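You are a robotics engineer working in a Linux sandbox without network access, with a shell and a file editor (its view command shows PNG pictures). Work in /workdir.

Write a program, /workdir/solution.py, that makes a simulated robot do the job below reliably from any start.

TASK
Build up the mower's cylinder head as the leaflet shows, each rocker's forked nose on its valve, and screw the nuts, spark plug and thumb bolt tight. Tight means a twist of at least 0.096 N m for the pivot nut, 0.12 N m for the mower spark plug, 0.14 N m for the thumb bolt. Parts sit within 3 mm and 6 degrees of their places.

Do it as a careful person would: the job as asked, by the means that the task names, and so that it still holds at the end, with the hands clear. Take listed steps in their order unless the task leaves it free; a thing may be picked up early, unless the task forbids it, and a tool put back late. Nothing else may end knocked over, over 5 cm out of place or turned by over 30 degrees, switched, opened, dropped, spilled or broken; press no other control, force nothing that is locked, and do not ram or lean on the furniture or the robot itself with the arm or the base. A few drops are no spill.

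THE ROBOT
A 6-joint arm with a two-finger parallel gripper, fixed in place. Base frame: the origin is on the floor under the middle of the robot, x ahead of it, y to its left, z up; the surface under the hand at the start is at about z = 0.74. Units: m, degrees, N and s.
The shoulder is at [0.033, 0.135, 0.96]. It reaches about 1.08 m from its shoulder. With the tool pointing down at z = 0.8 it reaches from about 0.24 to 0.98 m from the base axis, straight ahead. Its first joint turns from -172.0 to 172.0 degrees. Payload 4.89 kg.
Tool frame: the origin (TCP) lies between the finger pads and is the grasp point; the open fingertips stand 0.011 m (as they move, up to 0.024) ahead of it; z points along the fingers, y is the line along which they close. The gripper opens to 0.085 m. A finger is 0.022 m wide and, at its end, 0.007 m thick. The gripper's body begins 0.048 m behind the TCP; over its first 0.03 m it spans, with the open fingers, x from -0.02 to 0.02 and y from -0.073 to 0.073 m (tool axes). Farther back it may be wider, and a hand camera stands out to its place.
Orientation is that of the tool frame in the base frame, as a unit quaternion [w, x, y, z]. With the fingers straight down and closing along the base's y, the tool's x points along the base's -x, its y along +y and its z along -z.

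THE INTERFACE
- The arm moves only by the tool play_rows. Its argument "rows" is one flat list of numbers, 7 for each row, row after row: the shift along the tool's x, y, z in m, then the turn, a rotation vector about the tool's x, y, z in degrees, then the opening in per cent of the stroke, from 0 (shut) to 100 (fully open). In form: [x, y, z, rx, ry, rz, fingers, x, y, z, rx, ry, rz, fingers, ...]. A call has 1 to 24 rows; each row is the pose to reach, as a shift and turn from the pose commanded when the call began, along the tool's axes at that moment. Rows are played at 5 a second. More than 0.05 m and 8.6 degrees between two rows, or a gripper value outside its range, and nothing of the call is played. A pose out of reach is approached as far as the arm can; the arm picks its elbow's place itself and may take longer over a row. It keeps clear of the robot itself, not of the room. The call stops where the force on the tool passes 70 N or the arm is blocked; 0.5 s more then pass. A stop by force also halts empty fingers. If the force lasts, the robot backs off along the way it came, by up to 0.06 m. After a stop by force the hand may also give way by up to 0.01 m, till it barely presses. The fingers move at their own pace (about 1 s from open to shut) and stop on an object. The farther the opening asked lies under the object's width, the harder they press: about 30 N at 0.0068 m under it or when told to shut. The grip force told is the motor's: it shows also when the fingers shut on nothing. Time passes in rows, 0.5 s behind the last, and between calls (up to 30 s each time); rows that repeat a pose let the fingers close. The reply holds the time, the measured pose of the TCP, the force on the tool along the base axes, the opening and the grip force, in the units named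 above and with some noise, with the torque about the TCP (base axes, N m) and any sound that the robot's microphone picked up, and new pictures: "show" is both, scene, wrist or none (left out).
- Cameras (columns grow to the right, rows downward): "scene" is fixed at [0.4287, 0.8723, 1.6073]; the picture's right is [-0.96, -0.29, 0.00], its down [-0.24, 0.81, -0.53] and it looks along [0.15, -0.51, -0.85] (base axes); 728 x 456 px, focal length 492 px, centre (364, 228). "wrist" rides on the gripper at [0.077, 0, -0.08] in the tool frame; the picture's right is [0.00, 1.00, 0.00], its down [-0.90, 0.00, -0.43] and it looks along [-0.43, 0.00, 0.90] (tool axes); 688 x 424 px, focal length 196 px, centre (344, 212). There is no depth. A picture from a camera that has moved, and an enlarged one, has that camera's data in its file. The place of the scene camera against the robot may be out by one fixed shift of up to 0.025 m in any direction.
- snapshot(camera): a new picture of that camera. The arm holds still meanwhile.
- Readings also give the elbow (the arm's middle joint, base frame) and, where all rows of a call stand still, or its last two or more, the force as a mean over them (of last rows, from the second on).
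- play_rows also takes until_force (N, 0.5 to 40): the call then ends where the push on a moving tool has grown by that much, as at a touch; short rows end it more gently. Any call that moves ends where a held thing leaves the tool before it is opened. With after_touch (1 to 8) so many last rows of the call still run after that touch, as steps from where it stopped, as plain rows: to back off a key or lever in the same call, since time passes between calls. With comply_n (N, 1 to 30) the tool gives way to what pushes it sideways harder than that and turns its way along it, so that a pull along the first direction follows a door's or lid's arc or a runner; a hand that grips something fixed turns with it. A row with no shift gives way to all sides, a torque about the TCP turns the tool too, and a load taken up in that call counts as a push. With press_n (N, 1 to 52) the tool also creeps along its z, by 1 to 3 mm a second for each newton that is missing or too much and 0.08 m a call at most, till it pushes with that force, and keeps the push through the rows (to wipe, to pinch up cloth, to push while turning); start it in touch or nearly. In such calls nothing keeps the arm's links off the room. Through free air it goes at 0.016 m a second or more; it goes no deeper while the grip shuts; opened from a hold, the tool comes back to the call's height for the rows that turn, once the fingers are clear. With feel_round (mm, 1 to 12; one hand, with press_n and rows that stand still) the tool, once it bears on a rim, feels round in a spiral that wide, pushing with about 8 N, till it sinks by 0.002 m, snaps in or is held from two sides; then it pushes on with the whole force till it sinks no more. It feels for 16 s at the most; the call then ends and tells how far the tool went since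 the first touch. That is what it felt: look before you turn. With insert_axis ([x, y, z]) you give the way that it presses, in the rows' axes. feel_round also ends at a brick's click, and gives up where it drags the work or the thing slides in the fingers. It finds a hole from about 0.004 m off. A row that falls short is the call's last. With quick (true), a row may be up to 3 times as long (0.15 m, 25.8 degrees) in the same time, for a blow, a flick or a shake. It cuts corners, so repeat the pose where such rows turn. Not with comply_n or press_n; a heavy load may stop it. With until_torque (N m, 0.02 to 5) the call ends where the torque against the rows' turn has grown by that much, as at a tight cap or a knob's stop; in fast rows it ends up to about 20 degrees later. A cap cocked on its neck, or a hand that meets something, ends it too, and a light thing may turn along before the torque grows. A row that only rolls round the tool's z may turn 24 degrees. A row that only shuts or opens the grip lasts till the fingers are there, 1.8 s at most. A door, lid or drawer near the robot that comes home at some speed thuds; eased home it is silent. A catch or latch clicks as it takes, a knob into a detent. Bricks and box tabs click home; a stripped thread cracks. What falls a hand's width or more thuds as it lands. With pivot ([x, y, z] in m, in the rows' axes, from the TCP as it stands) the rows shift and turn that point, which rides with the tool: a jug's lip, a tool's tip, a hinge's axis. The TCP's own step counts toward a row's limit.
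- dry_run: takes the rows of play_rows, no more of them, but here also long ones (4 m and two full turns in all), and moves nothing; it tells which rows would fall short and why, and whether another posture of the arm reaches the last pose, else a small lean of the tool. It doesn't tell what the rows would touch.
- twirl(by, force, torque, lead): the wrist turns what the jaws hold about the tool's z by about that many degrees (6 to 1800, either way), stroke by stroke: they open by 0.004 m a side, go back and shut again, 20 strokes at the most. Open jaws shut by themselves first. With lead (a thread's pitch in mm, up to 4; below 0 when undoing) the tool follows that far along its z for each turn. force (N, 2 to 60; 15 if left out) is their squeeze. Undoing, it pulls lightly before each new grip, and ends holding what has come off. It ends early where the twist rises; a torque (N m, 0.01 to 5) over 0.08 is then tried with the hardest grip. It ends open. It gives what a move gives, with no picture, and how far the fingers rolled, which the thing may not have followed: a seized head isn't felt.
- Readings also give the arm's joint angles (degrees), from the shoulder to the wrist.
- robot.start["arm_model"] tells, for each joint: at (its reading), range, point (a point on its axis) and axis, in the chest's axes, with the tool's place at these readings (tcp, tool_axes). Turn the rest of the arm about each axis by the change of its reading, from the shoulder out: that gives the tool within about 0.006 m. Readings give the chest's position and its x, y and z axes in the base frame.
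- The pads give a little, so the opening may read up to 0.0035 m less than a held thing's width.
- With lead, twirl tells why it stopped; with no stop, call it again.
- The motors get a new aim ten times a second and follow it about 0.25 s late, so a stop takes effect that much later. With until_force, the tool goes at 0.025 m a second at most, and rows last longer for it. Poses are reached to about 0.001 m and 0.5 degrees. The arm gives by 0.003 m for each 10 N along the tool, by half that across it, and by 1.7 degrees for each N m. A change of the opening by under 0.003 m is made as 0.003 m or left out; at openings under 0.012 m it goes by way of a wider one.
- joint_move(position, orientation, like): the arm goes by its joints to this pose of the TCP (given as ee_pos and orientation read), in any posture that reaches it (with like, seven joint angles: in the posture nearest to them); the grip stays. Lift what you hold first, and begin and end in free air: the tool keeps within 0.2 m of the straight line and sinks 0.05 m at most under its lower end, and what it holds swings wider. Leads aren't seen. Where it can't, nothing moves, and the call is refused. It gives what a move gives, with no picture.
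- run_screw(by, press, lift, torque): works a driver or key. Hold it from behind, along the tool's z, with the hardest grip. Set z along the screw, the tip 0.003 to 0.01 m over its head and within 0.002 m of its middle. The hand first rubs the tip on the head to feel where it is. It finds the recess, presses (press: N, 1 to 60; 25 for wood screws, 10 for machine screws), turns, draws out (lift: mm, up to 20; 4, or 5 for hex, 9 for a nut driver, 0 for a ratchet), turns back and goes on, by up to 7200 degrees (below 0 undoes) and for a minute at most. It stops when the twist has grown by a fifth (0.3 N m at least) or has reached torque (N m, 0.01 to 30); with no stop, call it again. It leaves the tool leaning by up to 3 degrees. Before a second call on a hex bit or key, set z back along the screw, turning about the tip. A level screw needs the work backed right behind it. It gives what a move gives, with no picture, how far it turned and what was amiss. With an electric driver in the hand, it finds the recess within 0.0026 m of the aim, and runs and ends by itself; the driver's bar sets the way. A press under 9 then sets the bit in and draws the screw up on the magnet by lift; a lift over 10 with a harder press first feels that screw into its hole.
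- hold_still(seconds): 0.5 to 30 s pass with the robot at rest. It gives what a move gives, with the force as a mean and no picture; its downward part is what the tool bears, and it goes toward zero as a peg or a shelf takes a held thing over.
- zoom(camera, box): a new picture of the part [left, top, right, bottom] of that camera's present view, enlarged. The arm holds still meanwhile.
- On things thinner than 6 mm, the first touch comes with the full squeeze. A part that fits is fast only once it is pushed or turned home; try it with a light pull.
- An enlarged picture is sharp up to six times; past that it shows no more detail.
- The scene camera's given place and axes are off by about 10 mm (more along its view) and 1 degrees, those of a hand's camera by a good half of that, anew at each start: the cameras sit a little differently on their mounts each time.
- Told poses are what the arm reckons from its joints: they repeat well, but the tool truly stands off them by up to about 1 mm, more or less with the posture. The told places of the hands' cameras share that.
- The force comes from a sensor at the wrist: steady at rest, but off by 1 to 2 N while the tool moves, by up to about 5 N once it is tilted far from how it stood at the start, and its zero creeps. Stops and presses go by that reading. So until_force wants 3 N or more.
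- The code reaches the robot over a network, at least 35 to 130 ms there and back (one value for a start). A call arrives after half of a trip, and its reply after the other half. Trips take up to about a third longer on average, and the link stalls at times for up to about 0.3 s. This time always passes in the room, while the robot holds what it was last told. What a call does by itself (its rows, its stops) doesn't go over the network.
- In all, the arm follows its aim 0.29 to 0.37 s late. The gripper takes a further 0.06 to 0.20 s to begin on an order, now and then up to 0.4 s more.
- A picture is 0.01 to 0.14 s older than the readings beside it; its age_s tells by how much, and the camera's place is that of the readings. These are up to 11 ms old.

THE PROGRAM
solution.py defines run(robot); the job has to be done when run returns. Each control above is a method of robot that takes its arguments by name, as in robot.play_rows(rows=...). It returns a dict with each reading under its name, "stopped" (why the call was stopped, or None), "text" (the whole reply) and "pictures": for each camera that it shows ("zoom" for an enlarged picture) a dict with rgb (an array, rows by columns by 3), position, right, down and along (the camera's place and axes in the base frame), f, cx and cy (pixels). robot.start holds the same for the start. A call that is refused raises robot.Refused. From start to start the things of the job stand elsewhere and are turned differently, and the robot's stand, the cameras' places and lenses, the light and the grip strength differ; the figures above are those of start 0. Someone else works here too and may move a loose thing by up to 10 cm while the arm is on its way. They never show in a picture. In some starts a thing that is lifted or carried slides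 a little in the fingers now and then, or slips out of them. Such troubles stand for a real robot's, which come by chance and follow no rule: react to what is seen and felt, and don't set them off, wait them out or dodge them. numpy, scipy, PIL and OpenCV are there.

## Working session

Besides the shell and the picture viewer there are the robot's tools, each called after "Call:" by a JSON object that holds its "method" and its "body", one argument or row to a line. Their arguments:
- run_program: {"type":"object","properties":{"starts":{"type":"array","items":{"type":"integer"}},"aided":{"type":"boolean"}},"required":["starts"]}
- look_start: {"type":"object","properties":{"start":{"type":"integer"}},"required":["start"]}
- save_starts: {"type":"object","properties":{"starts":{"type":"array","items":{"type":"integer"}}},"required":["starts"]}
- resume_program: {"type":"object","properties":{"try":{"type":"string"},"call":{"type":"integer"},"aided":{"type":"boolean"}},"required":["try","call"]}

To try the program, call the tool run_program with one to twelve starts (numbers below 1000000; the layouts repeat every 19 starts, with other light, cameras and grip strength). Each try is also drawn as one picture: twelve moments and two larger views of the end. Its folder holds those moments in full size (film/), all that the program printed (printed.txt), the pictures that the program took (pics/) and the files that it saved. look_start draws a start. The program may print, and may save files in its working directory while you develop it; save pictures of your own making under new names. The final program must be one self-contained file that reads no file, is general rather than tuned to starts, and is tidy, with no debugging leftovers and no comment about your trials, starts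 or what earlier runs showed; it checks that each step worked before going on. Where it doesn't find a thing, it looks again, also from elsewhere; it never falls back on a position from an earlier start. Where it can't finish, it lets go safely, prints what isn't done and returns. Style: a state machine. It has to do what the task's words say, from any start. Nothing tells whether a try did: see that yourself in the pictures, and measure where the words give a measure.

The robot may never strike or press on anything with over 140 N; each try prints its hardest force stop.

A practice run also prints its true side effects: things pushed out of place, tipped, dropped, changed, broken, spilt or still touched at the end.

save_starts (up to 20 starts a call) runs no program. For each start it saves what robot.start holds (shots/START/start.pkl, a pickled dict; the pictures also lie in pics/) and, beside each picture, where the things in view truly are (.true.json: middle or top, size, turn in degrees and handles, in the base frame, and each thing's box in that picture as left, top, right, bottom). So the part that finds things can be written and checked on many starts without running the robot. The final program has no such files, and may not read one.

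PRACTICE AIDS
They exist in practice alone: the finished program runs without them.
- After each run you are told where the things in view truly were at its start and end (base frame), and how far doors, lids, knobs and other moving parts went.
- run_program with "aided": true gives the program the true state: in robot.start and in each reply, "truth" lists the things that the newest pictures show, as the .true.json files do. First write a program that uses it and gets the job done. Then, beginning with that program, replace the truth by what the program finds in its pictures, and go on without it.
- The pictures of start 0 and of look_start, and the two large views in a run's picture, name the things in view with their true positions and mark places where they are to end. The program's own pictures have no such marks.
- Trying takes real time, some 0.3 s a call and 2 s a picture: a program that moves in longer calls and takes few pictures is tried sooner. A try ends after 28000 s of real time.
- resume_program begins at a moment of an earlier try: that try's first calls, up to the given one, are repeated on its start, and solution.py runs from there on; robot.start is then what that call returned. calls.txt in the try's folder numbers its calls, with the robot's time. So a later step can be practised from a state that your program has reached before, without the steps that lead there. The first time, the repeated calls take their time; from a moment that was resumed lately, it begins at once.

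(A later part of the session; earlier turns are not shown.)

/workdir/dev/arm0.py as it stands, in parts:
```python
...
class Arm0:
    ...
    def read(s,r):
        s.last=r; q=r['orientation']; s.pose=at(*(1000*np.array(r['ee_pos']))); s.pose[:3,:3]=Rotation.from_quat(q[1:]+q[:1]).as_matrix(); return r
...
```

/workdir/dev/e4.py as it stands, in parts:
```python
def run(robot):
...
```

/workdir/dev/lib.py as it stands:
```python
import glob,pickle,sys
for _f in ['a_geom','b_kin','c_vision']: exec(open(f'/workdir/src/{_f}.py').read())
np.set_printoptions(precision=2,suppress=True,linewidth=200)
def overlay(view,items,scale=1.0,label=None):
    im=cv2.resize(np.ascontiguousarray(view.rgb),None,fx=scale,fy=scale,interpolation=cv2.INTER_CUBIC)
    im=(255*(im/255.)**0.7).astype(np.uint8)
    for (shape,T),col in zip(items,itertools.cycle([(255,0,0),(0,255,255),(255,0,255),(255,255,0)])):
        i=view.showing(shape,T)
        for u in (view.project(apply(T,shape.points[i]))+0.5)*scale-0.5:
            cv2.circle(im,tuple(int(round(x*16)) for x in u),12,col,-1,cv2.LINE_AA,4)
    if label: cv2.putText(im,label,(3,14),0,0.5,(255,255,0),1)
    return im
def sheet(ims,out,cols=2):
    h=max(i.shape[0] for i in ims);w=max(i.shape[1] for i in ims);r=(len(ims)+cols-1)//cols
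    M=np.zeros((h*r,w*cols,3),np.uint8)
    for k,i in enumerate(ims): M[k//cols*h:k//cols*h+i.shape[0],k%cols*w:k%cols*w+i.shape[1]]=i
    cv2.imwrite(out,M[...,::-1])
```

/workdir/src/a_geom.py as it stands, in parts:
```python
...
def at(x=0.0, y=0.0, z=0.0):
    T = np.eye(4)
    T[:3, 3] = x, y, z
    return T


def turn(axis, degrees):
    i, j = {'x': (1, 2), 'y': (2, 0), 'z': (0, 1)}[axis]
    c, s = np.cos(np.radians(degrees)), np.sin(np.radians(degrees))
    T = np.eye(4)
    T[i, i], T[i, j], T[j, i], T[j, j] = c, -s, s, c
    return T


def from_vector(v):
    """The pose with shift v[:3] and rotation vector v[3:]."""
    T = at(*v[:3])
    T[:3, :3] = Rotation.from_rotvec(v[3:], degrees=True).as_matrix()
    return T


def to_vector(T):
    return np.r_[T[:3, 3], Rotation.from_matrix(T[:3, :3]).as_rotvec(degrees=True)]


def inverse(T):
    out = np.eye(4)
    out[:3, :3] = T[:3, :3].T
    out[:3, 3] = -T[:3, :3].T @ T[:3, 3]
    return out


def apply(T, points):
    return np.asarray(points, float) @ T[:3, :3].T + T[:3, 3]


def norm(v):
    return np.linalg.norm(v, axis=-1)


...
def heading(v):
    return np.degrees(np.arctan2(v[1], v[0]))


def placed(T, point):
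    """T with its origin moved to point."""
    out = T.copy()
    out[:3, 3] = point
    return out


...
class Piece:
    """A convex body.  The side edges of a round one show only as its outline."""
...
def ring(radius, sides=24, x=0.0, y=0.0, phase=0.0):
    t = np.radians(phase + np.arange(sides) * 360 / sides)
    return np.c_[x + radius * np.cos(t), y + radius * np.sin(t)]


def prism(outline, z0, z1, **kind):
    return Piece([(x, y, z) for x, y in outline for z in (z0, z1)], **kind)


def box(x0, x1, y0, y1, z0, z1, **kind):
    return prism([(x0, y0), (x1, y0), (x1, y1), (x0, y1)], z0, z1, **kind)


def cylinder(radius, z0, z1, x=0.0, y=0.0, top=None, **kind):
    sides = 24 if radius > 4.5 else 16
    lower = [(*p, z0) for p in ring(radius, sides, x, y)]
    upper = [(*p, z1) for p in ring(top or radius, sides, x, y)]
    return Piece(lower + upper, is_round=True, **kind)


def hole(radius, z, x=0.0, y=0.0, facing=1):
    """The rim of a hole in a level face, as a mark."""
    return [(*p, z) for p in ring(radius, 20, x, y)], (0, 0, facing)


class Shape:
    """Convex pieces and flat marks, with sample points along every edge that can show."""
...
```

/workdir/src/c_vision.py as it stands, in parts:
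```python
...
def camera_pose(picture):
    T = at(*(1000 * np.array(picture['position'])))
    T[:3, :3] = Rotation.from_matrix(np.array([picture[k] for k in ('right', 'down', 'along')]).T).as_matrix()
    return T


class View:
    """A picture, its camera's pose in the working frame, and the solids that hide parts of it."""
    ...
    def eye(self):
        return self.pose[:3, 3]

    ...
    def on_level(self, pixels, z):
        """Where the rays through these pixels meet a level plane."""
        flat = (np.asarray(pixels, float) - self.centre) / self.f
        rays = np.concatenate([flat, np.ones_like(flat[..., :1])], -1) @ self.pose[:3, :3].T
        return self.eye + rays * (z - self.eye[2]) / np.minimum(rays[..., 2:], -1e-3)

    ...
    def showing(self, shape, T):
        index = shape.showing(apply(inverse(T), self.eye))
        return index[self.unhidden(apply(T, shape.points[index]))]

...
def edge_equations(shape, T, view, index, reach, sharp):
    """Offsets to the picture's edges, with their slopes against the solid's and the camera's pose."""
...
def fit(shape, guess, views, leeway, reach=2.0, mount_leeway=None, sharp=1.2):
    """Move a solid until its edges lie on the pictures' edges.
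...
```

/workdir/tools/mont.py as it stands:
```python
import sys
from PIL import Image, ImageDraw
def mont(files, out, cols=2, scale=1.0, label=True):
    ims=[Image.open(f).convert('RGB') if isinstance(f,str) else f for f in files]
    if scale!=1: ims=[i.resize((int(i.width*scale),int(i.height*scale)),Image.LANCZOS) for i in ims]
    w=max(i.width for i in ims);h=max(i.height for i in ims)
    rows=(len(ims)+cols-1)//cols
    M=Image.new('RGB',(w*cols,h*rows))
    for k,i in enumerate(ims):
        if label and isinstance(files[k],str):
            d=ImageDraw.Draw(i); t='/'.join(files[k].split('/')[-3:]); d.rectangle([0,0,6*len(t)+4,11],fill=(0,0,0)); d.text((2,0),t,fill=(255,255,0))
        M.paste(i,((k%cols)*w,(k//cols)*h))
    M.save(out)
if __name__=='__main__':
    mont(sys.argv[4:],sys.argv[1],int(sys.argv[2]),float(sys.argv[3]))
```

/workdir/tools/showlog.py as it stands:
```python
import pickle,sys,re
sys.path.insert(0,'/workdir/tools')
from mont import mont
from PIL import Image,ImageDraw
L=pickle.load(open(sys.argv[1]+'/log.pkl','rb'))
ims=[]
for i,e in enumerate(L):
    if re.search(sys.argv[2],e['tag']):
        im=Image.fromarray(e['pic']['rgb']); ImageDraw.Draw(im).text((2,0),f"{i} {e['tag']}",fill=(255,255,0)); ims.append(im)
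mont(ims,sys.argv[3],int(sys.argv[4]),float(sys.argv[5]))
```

```bash
cd /workdir
cat > dev/pfit.py <<'EOF'
exec(open('/workdir/dev/lib.py').read())
from scipy.spatial import cKDTree
def pfit(make,params,groups,iters=4,reach=1.0,fixed=(),leeway=(3,3,3,2,2,2),mount=False,sig=1.5):
    """groups: list of dict(views=[...],T=pose). Joint fit of dimensions and poses."""
    names=[n for n in params if n not in fixed]; p0=dict(params)
    for it in range(iters):
        S=make(**params); rc=reach*0.6**it
        dS=[]
        for n in names:
            S2=make(**{**params,n:params[n]+0.05})
            key=lambda s:np.c_[s.points,0.3*np.abs(s.tangents),0.3*(s.normals[0]+s.normals[1])]
            d,j=cKDTree(key(S2)).query(key(S)); dp=(S2.points[j]-S.points)/0.05
            dp-=S.tangents*(dp*S.tangents).sum(1)[:,None]; dp[norm(dp)>2.5]=0; dS.append(dp)
        N=len(names)+12*len(groups); A=[];b=[];w=[];sp=[]
        for g,G in enumerate(groups):
            for v in G['views']:
                i=v.showing(S,G['T'])
                if len(i)<6: continue
                off,tr,wt,sl,spread=edge_equations(S,G['T'],v,i,rc,1.3)
                J=np.zeros((len(i),N))
                for k,dp in enumerate(dS): J[:,k]=(sl[:,:3]*(dp[i]@G['T'][:3,:3].T)).sum(1)
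                J[:,len(names)+12*g:][:,:12]=sl
                A.append(J);b.append(off);w.append(tr*wt);sp.append(np.full(len(i),spread))
        A,b,w,sp=map(np.concatenate,(A,b,w,sp))
        st=1/np.r_[[sig]*len(names),np.concatenate([np.r_[G.get('leeway',leeway),[5,5,5,.5,.5,.5] if mount else [1e-4]*6] for G in groups])]**2
        x=np.zeros(N)
        for _ in range(4):
            ww=w/(sp**2+4*(b-A@x)**2); H=A.T*ww@A+np.diag(st); x=np.linalg.solve(H,A.T@(ww*b))
        for k,n in enumerate(names): params[n]=params[n]+x[k]
        for g,G in enumerate(groups):
            y=x[len(names)+12*g:][:12]; G['T']=placed(from_vector(y[:6])@G['T'],G['T'][:3,3]+y[:3])
            if mount:
                D=from_vector(y[6:]); G['D']=G.get('D',np.eye(4))@D
                for v in G['views']: v.pose=v.pose@D
    sd=np.sqrt(np.diag(np.linalg.inv(H)))
    print('trust',w.mean(),'rms',np.sqrt((w*(b-A@x)**2).sum()/w.sum()))
    print(', '.join(f'{n}={params[n]:.2f}'+('?' if sd[k]>0.2 else '') for k,n in enumerate(names)))
    for G in groups: print(to_vector(G['T']),to_vector(G.get('D',np.eye(4))))
    return make(**params)
def tip_z(w): return 11+np.sqrt(57.5**2-(37-(85.4-w)/2)**2)-44
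def grip_shape(w):
    t=tip_z(w);h=w/2;P=[]
    for s in(-1,1):
        P.append(box(-11,11,s*h,s*(h+7),t-38,t))
        P.append(Piece([(x,s*y,z) for x in(-8,8) for y,z in[(h+7,t-8),(h+14,t-10),(h+32,t-50),(h+28,t-58),(h,t-50)]]))
        P.append(Piece([(x,s*y,z) for x in(-20,20) for y,z in[(h+1,t-40),(h+14,t-38),(h+32,t-50),(70,-80),(7,-80)]]))
    P.append(cylinder(40,-200,-64))
    return Shape(P,spacing=0)
BOARD={0:at(642,350,752)@turn('z',-90),1:at(642,200,752)@turn('z',-90),2:at(592,150,752)@turn('z',-90)}
def load(run,start,pat,D=np.eye(4)):
    import re
    out=[]
    for e in pickle.load(open(f'/workdir/runs/{run}/log.pkl','rb')):
        if not re.search(pat,e['tag']): continue
        if 'pose' in e: tool=e['pose'];w=e['width']
        else: tool=at(*e['p']*1000);tool[:3,:3]=e['R'];w=85.3
        Bi=inverse(BOARD[start]); v=View(e['pic'],Bi@camera_pose(e['pic'])@D,[(grip_shape(w),Bi@tool,4.0)]); v.tag=e['tag']; v.tool=Bi@tool; v.width=w; out.append(v)
    return out
EOF
cat > dev/m_head.py <<'EOF'
exec(open('/workdir/dev/pfit.py').read())
def head(top,rim,rx,ry,rw,x0,x1,wy,postr,postz,posth,sx,sy,hy,hr,vy,vr,vz,vt,stem,stemr,hexz,hexr,studr,studz,dy,br,dr,dz,px,pr,bx0,bx1,by,bz):
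    P=[box(x0,x1,-wy,wy,top-2.5,top),box(x0,x1,-wy,wy,bz,top-2.5,drawn=False),box(bx0,bx1,-by,by,0,bz),cylinder(postr,top,postz)]
    M=[hole(posth,postz),hole(pr,top,px)]
    for s in(-1,1):
        P+=[box(-rx,rx,s*ry,s*(ry-rw),top,rim),box(s*rx,s*(rx-rw),-ry+rw,ry-rw,top,rim),cylinder(br,top,rim,0,s*dy),cylinder(dr,rim,dz,0,s*dy),
            prism(ring(hexr,6,s*sx,sy,30),top,hexz),cylinder(studr,hexz,studz,s*sx,sy),cylinder(vr,vz-vt,vz,s*sx,vy),cylinder(stemr,vz,stem,s*sx,vy),cylinder(9,top,vz-vt,s*sx,vy,drawn=False)]
        M.append(hole(hr,top,s*sx,hy))
    return Shape(P,M,spacing=2.5)
p=dict(top=78,rim=84,rx=49,ry=45,rw=5.5,x0=-62,x1=118,wy=58,postr=8,postz=100,posth=5,sx=25.6,sy=-3,hy=-23.6,hr=4.8,vy=23.5,vr=10,vz=103,vt=2,stem=108,stemr=3,hexz=108,hexr=7,studr=4,studz=126.5,dy=52.3,br=8,dr=2,dz=94,px=85.7,pr=7.5,bx0=-79.5,bx1=135.5,by=75,bz=12)
G=[dict(views=load('003_start2',2,'head ',from_vector([2.1,11,.24,.56,0,.28])),T=at(-19.85,35.1,0),D=from_vector([2.1,11,.24,.56,0,.28]))]
S=pfit(head,p,G,6,1.5,mount=True,fixed=['top'])
for run,st in(('006_start0',0),('006_start1',1)):
    V=load(run,st,'head')
    T,sc,D=fit(S,at(-20,35,0),V,[3,3,3,.3,.3,1],12,[6,6,6,.6,.6,.6]); print(sc,to_vector(T),to_vector(D))
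    G.append(dict(views=V,T=T,D=D))
S=pfit(head,p,G,6,2.0,mount=True,fixed=['top'])
pickle.dump([(g['T'],g['D']) for g in G],open('/workdir/dev/cal.pkl','wb'))
V=G[1]['views']
sheet([overlay(V[i],[(S,G[1]['T'])],1.0,V[i].tag) for i in(1,2,5,len(V)-1)],'/workdir/v/a.png')
EOF
time python3 dev/m_head.py
```

```text
trust 0.6495213184462977 rms 0.5953752494308341
rim=83.81, rx=49.35?, ry=45.34?, rw=5.29, x0=-63.30?, x1=118.00?, wy=59.31?, postr=8.05, postz=100.04, posth=5.34, sx=25.91, sy=-2.95, hy=-23.91, hr=4.99, vy=23.95, vr=10.49, vz=103.91, vt=3.28, stem=108.52, stemr=3.11, hexz=105.90, hexr=6.62, studr=4.04, studz=125.89?, dy=52.85?, br=8.01, dr=1.96, dz=94.02, px=86.45?, pr=7.37, bx0=-79.70?, bx1=135.50?, by=74.84?, bz=13.04?
[-19.75  35.44   0.34   0.12   0.05   0.05] [ 2.15 11.58 -3.28  0.7   0.01  0.45]
0.6610299590585108 [-20.68  35.6   -0.23   0.18   0.08   0.18] [-0.83 -0.37  3.07 -0.55  0.4   0.22]
0.6419916338362445 [-20.86  35.36   0.42   0.2    0.04   0.26] [-2.26 -0.56 -0.69 -0.47 -0.45 -0.25]
trust 0.640305289957562 rms 0.6457079163042299
rim=83.74, rx=49.64, ry=45.63, rw=5.36, x0=-63.71, x1=121.65, wy=59.68, postr=8.09, postz=100.18, posth=5.33, sx=26.04, sy=-2.99, hy=-24.05, hr=4.98, vy=24.07, vr=10.54, vz=104.00, vt=3.32, stem=108.55, stemr=3.11, hexz=106.01, hexr=6.70, studr=4.05, studz=126.19, dy=53.15, br=8.05, dr=1.97, dz=94.06, px=87.10, pr=7.57, bx0=-78.34, bx1=135.31?, by=74.51, bz=13.13
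[-19.65  35.48   0.32   0.13   0.     0.08] [ 2.16 11.61 -4.52  0.7   0.01  0.41]
[-20.64  35.53  -0.24   0.13   0.06   0.15] [-0.78 -0.24  1.85 -0.52  0.39  0.25]
[-20.8   35.31   0.42   0.17   0.01   0.21] [-2.08 -0.49 -1.96 -0.46 -0.5  -0.21]
real	0m42.970s
user	1m14.476s
sys	0m2.858s
```

View /workdir/v/a.png

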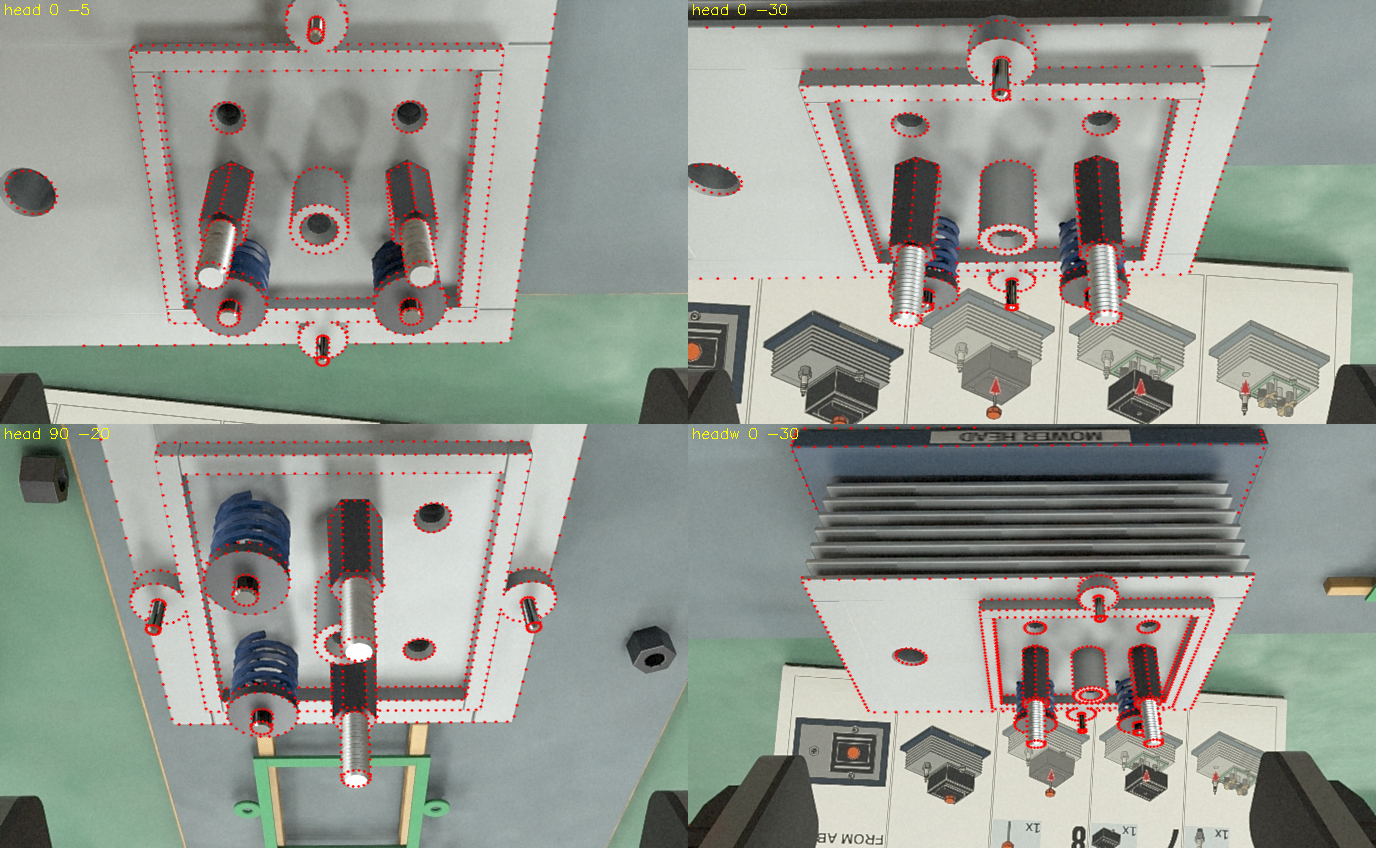

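```bash
cd /workdir; python3 - <<'EOF'
s=open('dev/m_head.py').read()
s=s[:s.index('p=dict(')]+'''p=dict(top=78,rim=83.8,rx=49.6,ry=45.6,rw=5.36,x0=-63.7,x1=121.7,wy=59.7,postr=8,postz=100,posth=5.3,sx=26,sy=-3,hy=-24,hr=5,vy=24,vr=10.5,vz=104,vt=3.3,stem=108.5,stemr=3.1,hexz=106,hexr=6.7,studr=4,studz=126.2,dy=53,br=8,dr=2,dz=94,px=88,pr=8,bx0=-78.3,bx1=135.5,by=74.5,bz=13.1)
G=[]
for (run,st,pat),(T,D) in zip((('003_start2',2,'head '),('006_start0',0,'head'),('006_start1',1,'head')),pickle.load(open('/workdir/dev/cal.pkl','rb'))):
    G.append(dict(views=load(run,st,pat,D),T=T,D=D))
S=pfit(head,p,G,5,0.7,mount=True,fixed=['top','sx','dy','vy','hy','sy','postr','br','postz'])
pickle.dump([(g['T'],g['D']) for g in G],open('/workdir/dev/cal.pkl','wb'))
for g in G:
    for v in g['views']:
        T,sc,_=fit(S,g['T'],[v],[1,1,1,.01,.01,.3],0.6); print(v.tag,round(sc,2),to_vector(inverse(g['T'])@T))
'''
open('dev/m_head2.py','w').write(s)
EOF
python3 dev/m_head2.py; python3 tools/showlog.py runs/006_start0 'rack 0|plug|bolt 0|cover (0|60)' v/a.png 3 0.75
```

```text
trust 0.6421983909400973 rms 0.6399682457732718
rim=83.70, rx=49.53, ry=45.52, rw=5.36, x0=-63.55, x1=121.46, wy=59.55, posth=5.32, hr=4.97, vr=10.52, vz=103.91, vt=3.22, stem=108.44, stemr=3.10, hexz=105.91, hexr=6.66, studr=4.04, studz=126.02, dr=1.96, dz=94.00, px=88.03, pr=8.45, bx0=-78.16, bx1=135.14?, by=74.34, bz=13.14
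[-19.68  35.47   0.37   0.12   0.02   0.09] [ 2.16 11.53 -4.    0.69  0.01  0.41]
[-20.65  35.54  -0.19   0.13   0.06   0.15] [-0.85 -0.33  2.4  -0.54  0.41  0.25]
[-20.81  35.31   0.47   0.16   0.01   0.21] [-2.14 -0.58 -1.42 -0.48 -0.49 -0.21]
head 0 25 0.81 [ 0.    0.05 -0.06 -0.    0.    0.  ]
head 0 0 0.67 [-0.03 -0.19  0.13 -0.   -0.   -0.  ]
head 0 -20 0.68 [-0.03 -0.01 -0.08  0.   -0.    0.  ]
head 60 0 0.69 [ 0.07  0.11  0.1  -0.   -0.   -0.02]
head 90 25 0.75 [ 0.09  0.04 -0.01 -0.    0.    0.01]
head 90 -10 0.73 [-0.21 -0.11  0.   -0.   -0.   -0.02]
head -60 0 0.65 [-0.05 -0.02  0.15 -0.    0.    0.02]
head -90 25 0.79 [ 0.02 -0.12 -0.09  0.   -0.    0.  ]
head -90 -10 0.61 [-0.13  0.1   0.11  0.    0.    0.01]
head 0 25 0.81 [-0.14  0.17 -0.26  0.    0.   -0.03]
head 0 -5 0.69 [ 0.06 -0.16  0.09 -0.   -0.   -0.03]
head 0 -30 0.68 [ 0.22 -0.02  0.07  0.   -0.    0.01]
head 60 0 0.71 [-0.16 -0.32 -0.11  0.   -0.   -0.02]
head 90 25 0.74 [ 0.03 -0.11 -0.15 -0.    0.   -0.03]
head 90 -20 0.73 [-0.09  0.02  0.02  0.    0.   -0.03]
head -60 0 0.67 [-0.1  -0.15  0.09  0.    0.   -0.01]
head -90 25 0.76 [ 0.04  0.14 -0.07  0.    0.   -0.03]
head -90 -20 0.61 [ 0.14 -0.13 -0.19 -0.    0.   -0.  ]
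head 170 25 0.77 [-0.05  0.11  0.02 -0.    0.   -0.01]
headw 0 0 0.73 [ 0.05 -0.02  0.07 -0.   -0.   -0.02]
headw 90 0 0.75 [0.12 0.06 0.1  0.   0.   0.02]
headw -90 0 0.67 [0.04 0.18 0.15 0.   0.   0.04]
headw 0 -30 0.69 [-0.05 -0.21  0.23  0.   -0.    0.05]
head 0 25 0.77 [ 0.03  0.25 -0.19  0.    0.   -0.04]
head 0 -5 0.65 [ 0.   -0.11  0.01  0.    0.    0.01]
head 0 -30 0.66 [-0.02  0.05  0.03  0.   -0.    0.03]
head 60 0 0.67 [-0.01 -0.16  0.02  0.   -0.   -0.07]
head 90 25 0.72 [ 0.03  0.05 -0.03 -0.    0.   -0.01]
head 90 -20 0.68 [-0.07  0.05  0.03 -0.    0.   -0.03]
head -60 0 0.63 [-0.05 -0.05  0.26  0.   -0.    0.02]
head -90 25 0.73 [-0.08 -0.02 -0.13  0.   -0.    0.01]
head -90 -20 0.61 [ 0.06 -0.02 -0.09 -0.   -0.    0.01]
head 170 25 0.74 [ 0.07 -0.05 -0.12 -0.    0.   -0.02]
headw 0 0 0.68 [ 0.18 -0.22  0.19  0.   -0.    0.01]
headw 90 0 0.71 [-0.04  0.07 -0.27 -0.    0.    0.  ]
headw -90 0 0.65 [-0.21 -0.04  0.35  0.    0.    0.04]
headw 0 -30 0.65 [-0.29 -0.11  0.19  0.    0.    0.  ]
```

View /workdir/v/a.png

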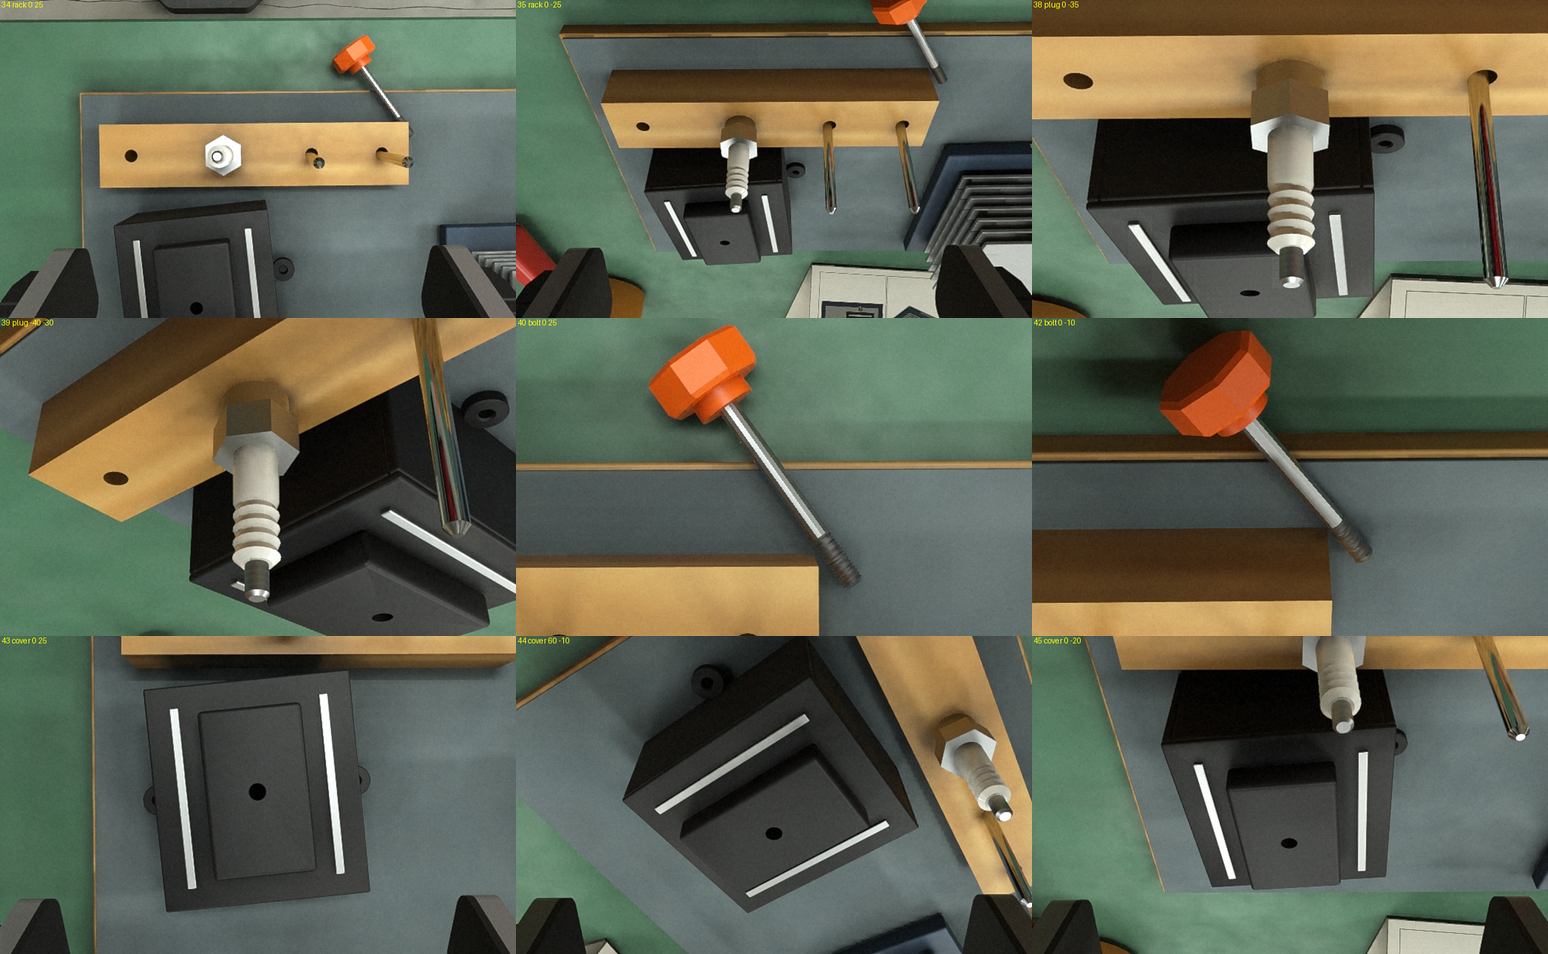

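```bash
cd /workdir; cat > dev/m_parts.py <<'EOF'
exec(open('/workdir/dev/pfit.py').read())
cal=pickle.load(open('/workdir/dev/cal.pkl','rb')); DD={0:cal[1][1],1:cal[2][1]}
def L(st,pat): return load(f'006_start{st}',st,pat,DD[st])
def loc(st,c,yaw): return inverse(BOARD[st])@at(*c)@turn('z',yaw)
ims=[]
def best(S,cands,V,lee,reach):
    r=[fit(S,T,V,lee,reach) for T in cands]; print(' cand',[round(x[1],2) for x in r]); return max(r,key=lambda x:x[1])[0]
def show(S,G,idx):
    for g,i in idx: ims.append(overlay(G[g]['views'][i],[(S,G[g]['T'])],0.75,G[g]['views'][i].tag))
which=sys.argv[1]
if 'rocker' in which:
    def rocker(r,h,z0,z1,nw,ny,tw,ty,t1,ay,ar,az,f0,f1,fw,hr,c):
        P=[cylinder(r,0,h),prism([(-nw,4),(nw,4),(nw,ny-c),(nw-c,ny),(c-nw,ny),(-nw,ny-c)],z0,z1),prism([(-t1,-5),(t1,-5),(tw,ty+c),(tw-c,ty),(c-tw,ty),(-tw,ty+c)],z0,z1),cylinder(ar,z1,az,0,ay)]
        P+=[box(s*fw,s*(nw-0.2),f0,f1,0,z0) for s in(-1,1)]
        return Shape(P,[hole(hr,h),hole(hr,0,facing=-1)],1.5)
    p=dict(r=9,h=10,z0=4,z1=9.7,nw=6.7,ny=32,tw=4.2,ty=-26,t1=7,ay=-21,ar=3.3,az=12.6,f0=23,f1=31,fw=4.3,hr=5.5,c=1.5); S=rocker(**p); G=[]
    for st,pat,c,yaw,flip in[(1,'rocker0',(554,531,752),-41,0),(1,'rocker1',(484,359,750),179,1),(0,'rocker0',(613,696,752),-14,0),(0,'rocker1',(512,339,752),90,0)]:
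        V=L(st,pat); T=best(S,[loc(st,c,yaw+a)@turn('y',180*flip)@at(0,-3) for a in(0,180)],V,[3,3,2,3,3,3],3); G.append(dict(views=V,T=T))
    S=pfit(rocker,p,G,6,1.2); show(S,G,[(0,1),(1,1),(3,0)])
if 'nut' in which:
    def nut(r,h,hr): return Shape([prism(ring(r,6,phase=30),-h,h)],[hole(hr,h),hole(hr,-h,facing=-1)],1.5)
    p=dict(r=9.8,h=6.5,hr=4.8);S=nut(**p);G=[]
    V=L(0,'nut');G.append(dict(views=V,T=best(S,[loc(0,(537,474,758.5),-68+a) for a in(0,30)],V,[2,2,2,2,2,8],2)))
    V=L(1,'nut');G.append(dict(views=V,T=best(S,[loc(1,(490,202,748.5),a)@turn('y',90) for a in range(0,180,30)],V,[2,2,2,2,2,10],2)))
    S=pfit(nut,p,G,5,1.0); show(S,G,[(0,1)])
if 'gasket' in which:
    def gasket(x,y,w,er,hr,dy):
        P=[];M=[]
        for s in(-1,1): P+=[box(-x,x,s*y,s*(y-w),0,2),box(s*x,s*(x-w),w-y,y-w,0,2),cylinder(er,0,2,0,s*dy)];M+=[hole(hr,2,0,s*dy)]
        return Shape(P,M,3)
    p=dict(x=50,y=46,w=7,er=8,hr=3,dy=53);S=gasket(**p);G=[]
    for st in(0,1):
        V=L(st,'gasket');G.append(dict(views=V,T=best(S,[at(-250,35,9)],V,[2,2,2,1,1,1],2)))
    S=pfit(gasket,p,G,5,1.0); show(S,G,[(1,1)])
    def rails(x0,x1,y0,y1,z,ex,ey): return Shape([box(x0,x1,35+s*y0,35+s*y1,0,z) for s in(-1,1)]+[box(-ex,ex,-ey,ey,-12,0)],spacing=3)
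    for g in G:
        for v in g['views']: v.screens.append((S,g['T'],0.5))
    G=[dict(views=g['views'],T=np.eye(4),leeway=[.5,.5,.3,.1,.1,.2]) for g in G]
    S=pfit(rails,dict(x0=-325,x1=-175,y0=36,y1=44,z=9,ex=370,ey=135),G,6,3.0,sig=4); show(S,G,[(1,1)])
if 'cover' in which:
    def cover(x,y,h,bx,by,bh,hr,er,eh,ehr,sx,s0,s1,sz):
        P=[box(-x,x,-y,y,0,h),box(-bx,bx,-by,by,h,bh)];M=[hole(hr,bh)]
        for s in(-1,1): P+=[cylinder(er,0,eh,0,s*53)];M+=[hole(ehr,eh,0,s*53),([(-sx,s*s0,sz),(sx,s*s0,sz),(sx,s*s1,sz),(-sx,s*s1,sz)],(0,0,1))]
        return Shape(P,M,3)
    p=dict(x=50,y=46,h=53,bx=36,by=21,bh=64,hr=3.7,er=8,eh=3,ehr=3,sx=40,s0=32,s1=36,sz=54);S=cover(**p);G=[]
    for st,c,yaw in[(0,(638,70,752),-174),(1,(705,-97,752),57)]:
        V=L(st,'cover');G.append(dict(views=V,T=best(S,[loc(st,c,yaw)],V,[2,2,1,.3,.3,1],3)))
    S=pfit(cover,p,G,7,2.5); show(S,G,[(0,1),(1,2)])
if 'bolt' in which:
    def bolt(r,c0,cr,k0,k1,kr,ch,top):
        knob=Piece([(*q,z) for rr,z in[(kr-ch,k0),(kr,k0+ch),(kr,k1-ch),(kr-ch,k1)] for q in ring(rr,8,phase=22.5)])
        return Shape([cylinder(r,1,c0),cylinder(r-1,top,1,top=r),cylinder(cr,c0,k0),knob],spacing=2)
    p=dict(r=3,c0=56,cr=8.5,k0=62,k1=76,kr=16,ch=2,top=0);S=bolt(**p);G=[]
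    for st,c in[(0,(509,191,755)),(1,(631,37,761))]:
        V=L(st,'bolt'); cands=[]
        v=V[0]; hsv=cv2.cvtColor(v.rgb,cv2.COLOR_RGB2HSV); m=(hsv[...,0]<13)&(hsv[...,1]>130); k=v.on_level(np.argwhere(m).mean(0)[::-1],c[2]-752+8); c0=loc(st,c,0)[:3,3]; yaw=heading(k-c0)
        T=best(S,[at(*c0)@turn('z',yaw)@turn('y',(92,80)[st])@at(z=-38)@turn('z',a) for a in(0,15,30)],V,[2,2,2,5,5,5],3);G.append(dict(views=V,T=T))
    S=pfit(bolt,p,G,7,2.0,fixed=['top']); show(S,G,[(0,0),(0,2)])
if 'plug' in which:
    def plug(cr,h0,h1,hr,ir,i1,i2,tr,t1): return Shape([cylinder(cr,0,h0),prism(ring(hr,6),h0,h1),cylinder(ir,h1,i1),cylinder(ir,i1,i2,drawn=False),cylinder(tr,i2,t1)],spacing=1.5)
    p=dict(cr=10,h0=6,h1=17,hr=12,ir=6.5,i1=36,i2=53,tr=3,t1=61);S=plug(**p);G=[]
    for st in(0,1):
        V=L(st,'plug|rack');G.append(dict(views=V,T=best(S,[at(265,-90,30)@turn('z',a) for a in(0,30)],V,[1,1,.2,.3,.3,1],2),leeway=[1,1,.1,.2,.2,1]))
    S=pfit(plug,p,G,7,2.0,fixed=['i1']); show(S,G,[(0,4)])
    def rack(x0,x1,y0,y1,z,h1,h2,h3,hr,hr3,ex,ey): return Shape([box(x0,x1,y0,y1,0,z),box(-ex,ex,-ey,ey,-12,0)],[hole(hr,z,h1,-90),hole(hr,z,h2,-90),hole(hr3,z,h3,-90)],3)
    G=[dict(views=g['views'],T=np.eye(4),leeway=[.3,.3,.3,.03,.03,.03]) for g in G]
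    S=pfit(rack,dict(x0=147,x1=343,y0=-110,y1=-70,z=30,h1=165,h2=211,h3=323,hr=4,hr3=3.7,ex=370,ey=135),G,6,3.0,sig=4); show(S,G,[(0,0)])
    S=Shape([cylinder(3,2,86),cylinder(3,86,88,top=1.2)],spacing=2)
    for g in G:
        for v in g['views']: v.screens.append((Shape([box(147,343,-110,-70,0,30)],spacing=0),np.eye(4),0))
        for x in(165,211):
            T,sc,_=fit(S,at(x,-90.5,3)@turn('x',-3),g['views'],[1,1,1,2,2,.01],2); print('rod',sc,to_vector(T),apply(T,[0,0,88]))
sheet(ims,'/workdir/v/a.png',3)
EOF
python3 dev/m_parts.py rocker,nut,gasket,cover,bolt,plug
```

```text
 cand [0.47, 0.13]
 cand [0.17, 0.39]
 cand [0.5, 0.16]
 cand [0.45, 0.16]
trust 0.6121685859107823 rms 0.8370436846742987
r=8.57, h=10.18, z0=3.73, z1=9.57, nw=6.63, ny=32.77, tw=4.29, ty=-25.40, t1=7.00, ay=-20.97, ar=3.08, az=12.63, f0=22.91, f1=30.99, fw=4.45, hr=5.45, c=2.08
[-328.63  -90.32    0.33    0.11   -0.08   49.  ] [0. 0. 0. 0. 0. 0.]
[-156.55 -158.55    0.23 -125.13  125.78   -2.61] [0. 0. 0. 0. 0. 0.]
[-342.36  -29.88   -0.13    0.24   -0.17   75.93] [0. 0. 0. 0. 0. 0.]
[  10.79 -126.18    0.16   -0.18   -0.22 -179.49] [0. 0. 0. 0. 0. 0.]
 cand [0.49, 0.33]
 cand [0.56, 0.1, 0.16, 0.13, 0.12, 0.48]
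trust 0.6252960379645889 rms 0.8496147749776356
r=9.60, h=6.31, hr=4.58
[-124.04 -105.28    6.69    0.08   -0.7    22.2 ] [0. 0. 0. 0. 0. 0.]
[  -2.44 -151.99   -3.49  -62.91   73.79   61.67] [0. 0. 0. 0. 0. 0.]
 cand [0.77]
 cand [0.75]
trust 0.7831170879616337 rms 0.6384443145239502
x=50.02, y=46.02, w=6.97, er=7.87, hr=2.90, dy=52.97
[-250.21   35.23    8.99   -0.07    0.02    0.14] [0. 0. 0. 0. 0. 0.]
[-250.88   34.88    9.5     0.21   -0.18    0.19] [0. 0. 0. 0. 0. 0.]
trust 0.7194344537767245 rms 0.45883077654006843
x0=-325.22?, x1=-175.60?, y0=35.16, y1=42.87, z=8.24, ex=368.84?, ey=133.66
[ 0.31  0.82  0.24 -0.12 -0.03  0.15] [0. 0. 0. 0. 0. 0.]
[-0.31  1.07  0.3   0.03  0.04  0.27] [0. 0. 0. 0. 0. 0.]
 cand [0.48]
 cand [0.42]
trust 0.7593248858166703 rms 0.5964858759048407
x=49.67, y=45.71, h=50.48, bx=35.40, by=21.09, bh=63.35, hr=3.57, er=7.97, eh=4.43?, ehr=3.30, sx=39.89, s0=31.07, s1=34.92, sz=52.43
[279.64  -3.65   0.18   0.02  -0.04 -84.34] [0. 0. 0. 0. 0. 0.]
[296.17  63.29   0.92  -0.11  -0.02 147.39] [0. 0. 0. 0. 0. 0.]
 cand [0.27, 0.27, 0.25]
 cand [0.36, 0.35, 0.34]
trust 0.5951422274162248 rms 0.652118382783119
r=1.84, c0=58.62, cr=8.07, k0=63.62, k1=75.78, kr=15.04, ch=1.54
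[ 136.69 -101.82    3.36   43.4    83.68  -41.97] [0. 0. 0. 0. 0. 0.]
[ 192.61   11.83    4.23   95.96   32.76 -112.87] [0. 0. 0. 0. 0. 0.]
 cand [0.33, 0.45]
 cand [0.37, 0.47]
trust 0.6440803749169796 rms 0.583302572962152
cr=9.46, h0=8.22, h1=19.15, hr=12.11, ir=6.11, i2=52.21, tr=3.04, t1=60.04
[264.81 -89.59  30.11  -0.07  -0.14  30.14] [0. 0. 0. 0. 0. 0.]
[264.36 -89.68  30.56  -0.    -0.08  30.3 ] [0. 0. 0. 0. 0. 0.]
trust 0.798246694621222 rms 0.4618671564631446
x0=147.24?, x1=344.36?, y0=-110.18, y1=-69.92, z=29.91, h1=164.46?, h2=209.47?, h3=324.31?, hr=4.05, hr3=3.91, ex=367.96?, ey=134.63
[ 0.24  0.13  0.13 -0.01 -0.04  0.09] [0. 0. 0. 0. 0. 0.]
[-0.25 -0.33  0.34 -0.01 -0.1   0.16] [0. 0. 0. 0. 0. 0.]
rod 0.3757809556058053 [164.76 -90.     2.39  -3.17   0.5    0.01] [165.53 -85.13  90.26]
rod 0.47322889931318257 [210.9  -90.3    2.65  -3.25   1.07   0.03] [212.54 -85.32  90.49]
rod 0.6554434600558486 [164.2  -89.95   3.45  -2.5    0.6    0.02] [165.12 -86.11  91.37]
rod 0.6742031497200655 [209.46 -89.91   3.56  -2.6    0.58   0.02] [210.35 -85.91  91.47]
```

View /workdir/v/a.png

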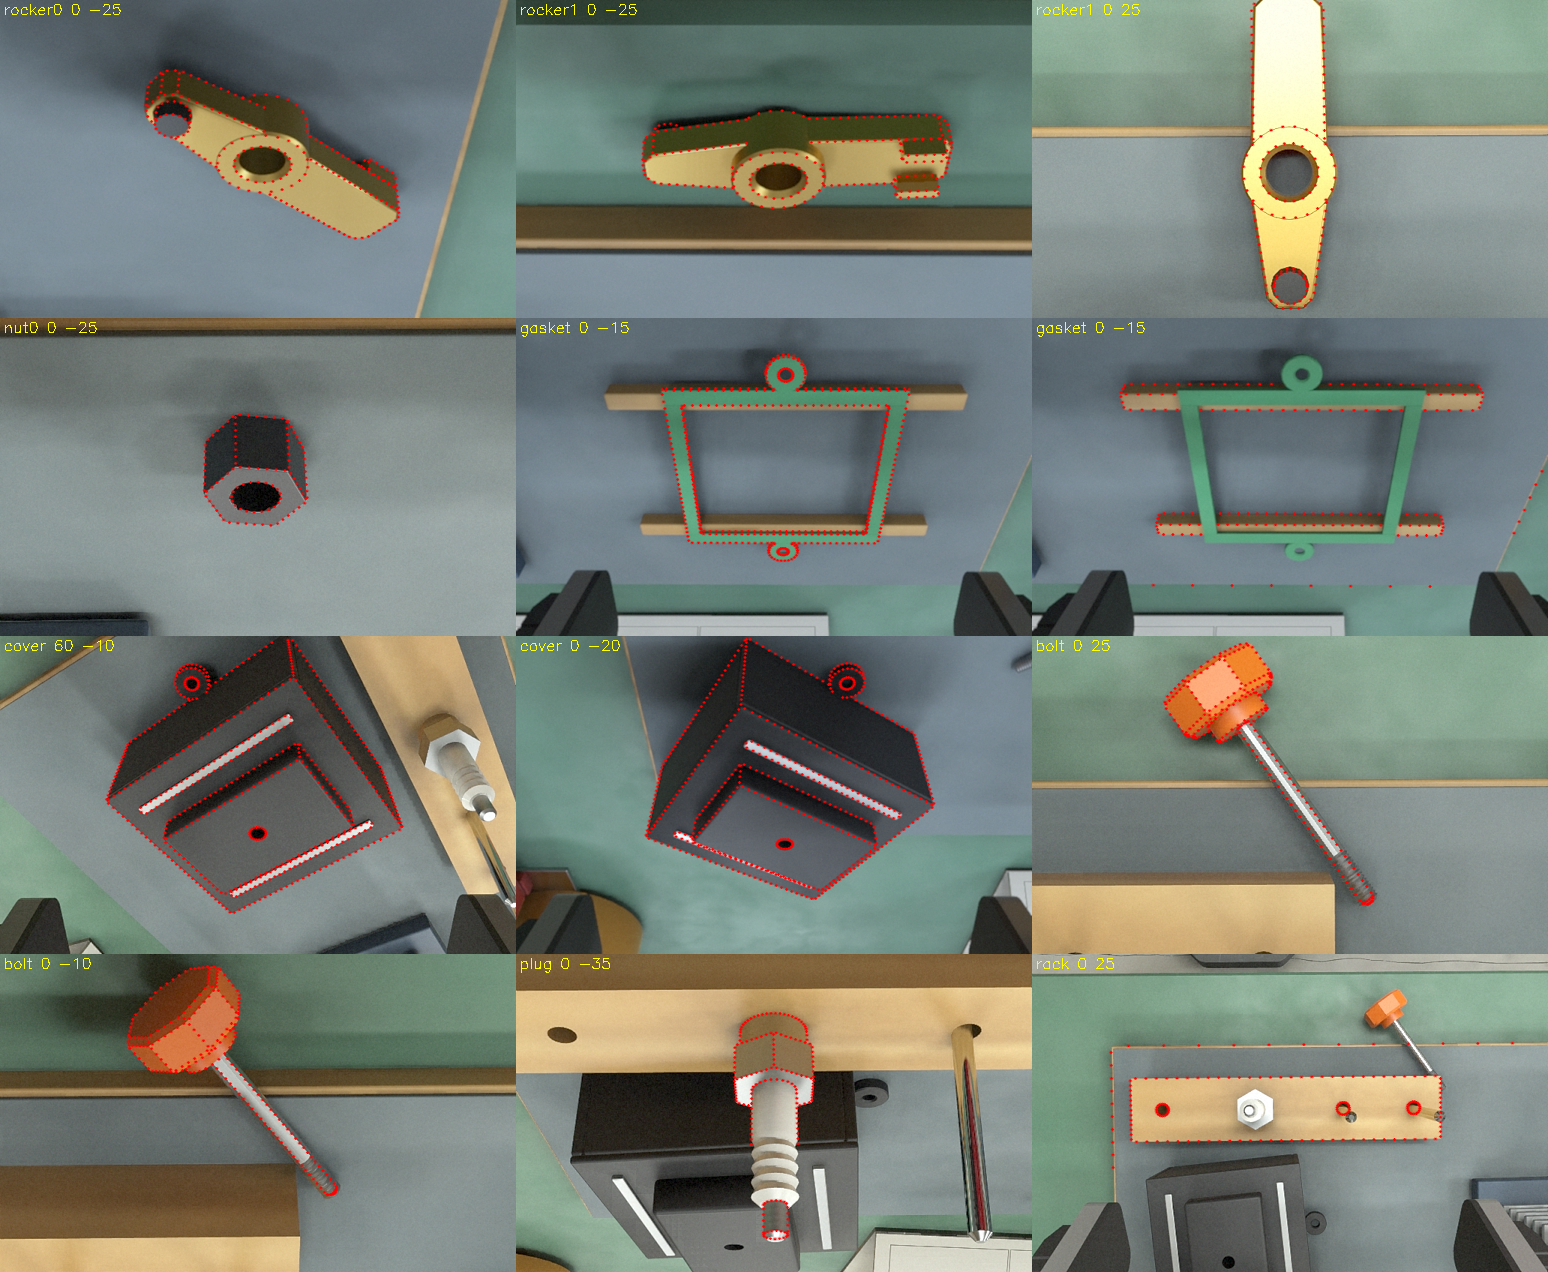

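```bash
cd /workdir
cat > dev/m_fing.py <<'EOF'
exec(open('/workdir/dev/pfit.py').read())
cal=pickle.load(open('/workdir/dev/cal.pkl','rb')); DD={0:cal[1][1],1:cal[2][1]}
ims=[]
for st in(0,1):
    for v in load(f'006_start{st}',st,'^fingers',DD[st]):
        v.screens=[]; v.pose=inverse(v.tool)@v.pose; w=v.width
        def pads(h,t,tip,L,x,ch):
            return Shape([Piece([(xx,s*y,z) for y in(h,h+t) for xx,z in[(x,tip-L),(-11,tip-L),(x,tip),(-11,tip)]]) for s in(-1,1)],spacing=1.5)
        p=dict(h=w/2,t=7,tip=tip_z(w),L=37,x=11,ch=0); print(st,v.tag,w,tip_z(w))
        G=[dict(views=[v],T=np.eye(4),leeway=[1e-3,.5,1e-3,1e-3,1e-3,1e-3])]
        S=pfit(pads,p,G,5,1.0,fixed=['x','ch'])
        if st==0 and w in[v.width] and v.tag in('fingers 85.3','fingers 25'): ims.append(overlay(v,[(S,G[0]['T'])],1.0,v.tag))
L=[e for e in pickle.load(open('/workdir/runs/006_start0/log.pkl','rb')) if e['tag'].startswith('sfing')]
for e in L[:2]:
    v=View(e['pic'],inverse(e['pose'])@camera_pose(e['pic']))
    S=Shape([cylinder(38,-142,-85),box(65,100,-16,16,-110,-80),box(-70,-35,-18,18,-140,-105)],spacing=3)
    ims.append(overlay(v,[(S,np.eye(4)),(grip_shape(e['width']),np.eye(4))][:1],1.0,e['tag']))
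sheet(ims,'/workdir/v/a.png',2)
EOF
python3 dev/m_fing.py
```

```text
0 fingers 85.3 85.3 11.056185717785425
trust 0.6096894421657368 rms 0.5609317509847276
h=42.48, t=6.48, tip=10.59, L=37.06
[-0.    0.26 -0.    0.   -0.   -0.  ] [0. 0. 0. 0. 0. 0.]
0 fingers 50 50.5 21.07446254934024
trust 0.6238762819516929 rms 0.46713512250760797
h=25.04, t=6.52, tip=20.61?, L=37.06?
[-0.   0.1 -0.   0.   0.  -0. ] [0. 0. 0. 0. 0. 0.]
0 fingers 25 25.1 24.090520228843587
trust 0.7232521757777077 rms 0.47037731607823974
h=12.59, t=6.55, tip=23.45, L=37.02
[-0.    0.18 -0.    0.   -0.   -0.  ] [0. 0. 0. 0. 0. 0.]
0 fingers 10 10.5 24.49823910347169
trust 0.7268024298262382 rms 0.43225528278641623
h=5.12, t=6.56, tip=23.39, L=36.58
[-0.    0.07 -0.    0.   -0.   -0.  ] [0. 0. 0. 0. 0. 0.]
0 fingers 0 0.0 24.216780755299396
trust 0.677738146017987 rms 0.31391428817542866
h=-0.68?, t=6.32?, tip=23.40, L=36.98
[-0.    0.06 -0.    0.   -0.   -0.  ] [0. 0. 0. 0. 0. 0.]
1 fingers 85.3 85.3 11.056185717785425
trust 0.5940814086527061 rms 0.5754597565762493
h=42.65, t=6.49, tip=10.37, L=37.27
[-0.    0.13 -0.    0.   -0.   -0.  ] [0. 0. 0. 0. 0. 0.]
1 fingers 50 50.4 21.092513345194078
trust 0.6281133231598954 rms 0.4368831375514389
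h=25.16, t=6.56, tip=20.23?, L=37.12?
[-0.   0.2 -0.  -0.   0.  -0. ] [0. 0. 0. 0. 0. 0.]
1 fingers 25 25.2 24.084498771557946
trust 0.7098686590694997 rms 0.4857596810059016
h=12.66, t=6.57, tip=23.62, L=37.60
[-0.    0.18 -0.   -0.    0.   -0.  ] [0. 0. 0. 0. 0. 0.]
1 fingers 10 10.4 24.497826045860194
trust 0.6961959999374395 rms 0.5265792929960234
h=5.15, t=6.58, tip=23.82, L=37.27
[-0.    0.18 -0.   -0.   -0.   -0.  ] [0. 0. 0. 0. 0. 0.]
1 fingers 0 0.0 24.216780755299396
trust 0.6151966029281266 rms 0.3779277172247963
h=-0.67?, t=6.33?, tip=23.88, L=37.74
[-0.    0.15 -0.   -0.   -0.   -0.  ] [0. 0. 0. 0. 0. 0.]
```

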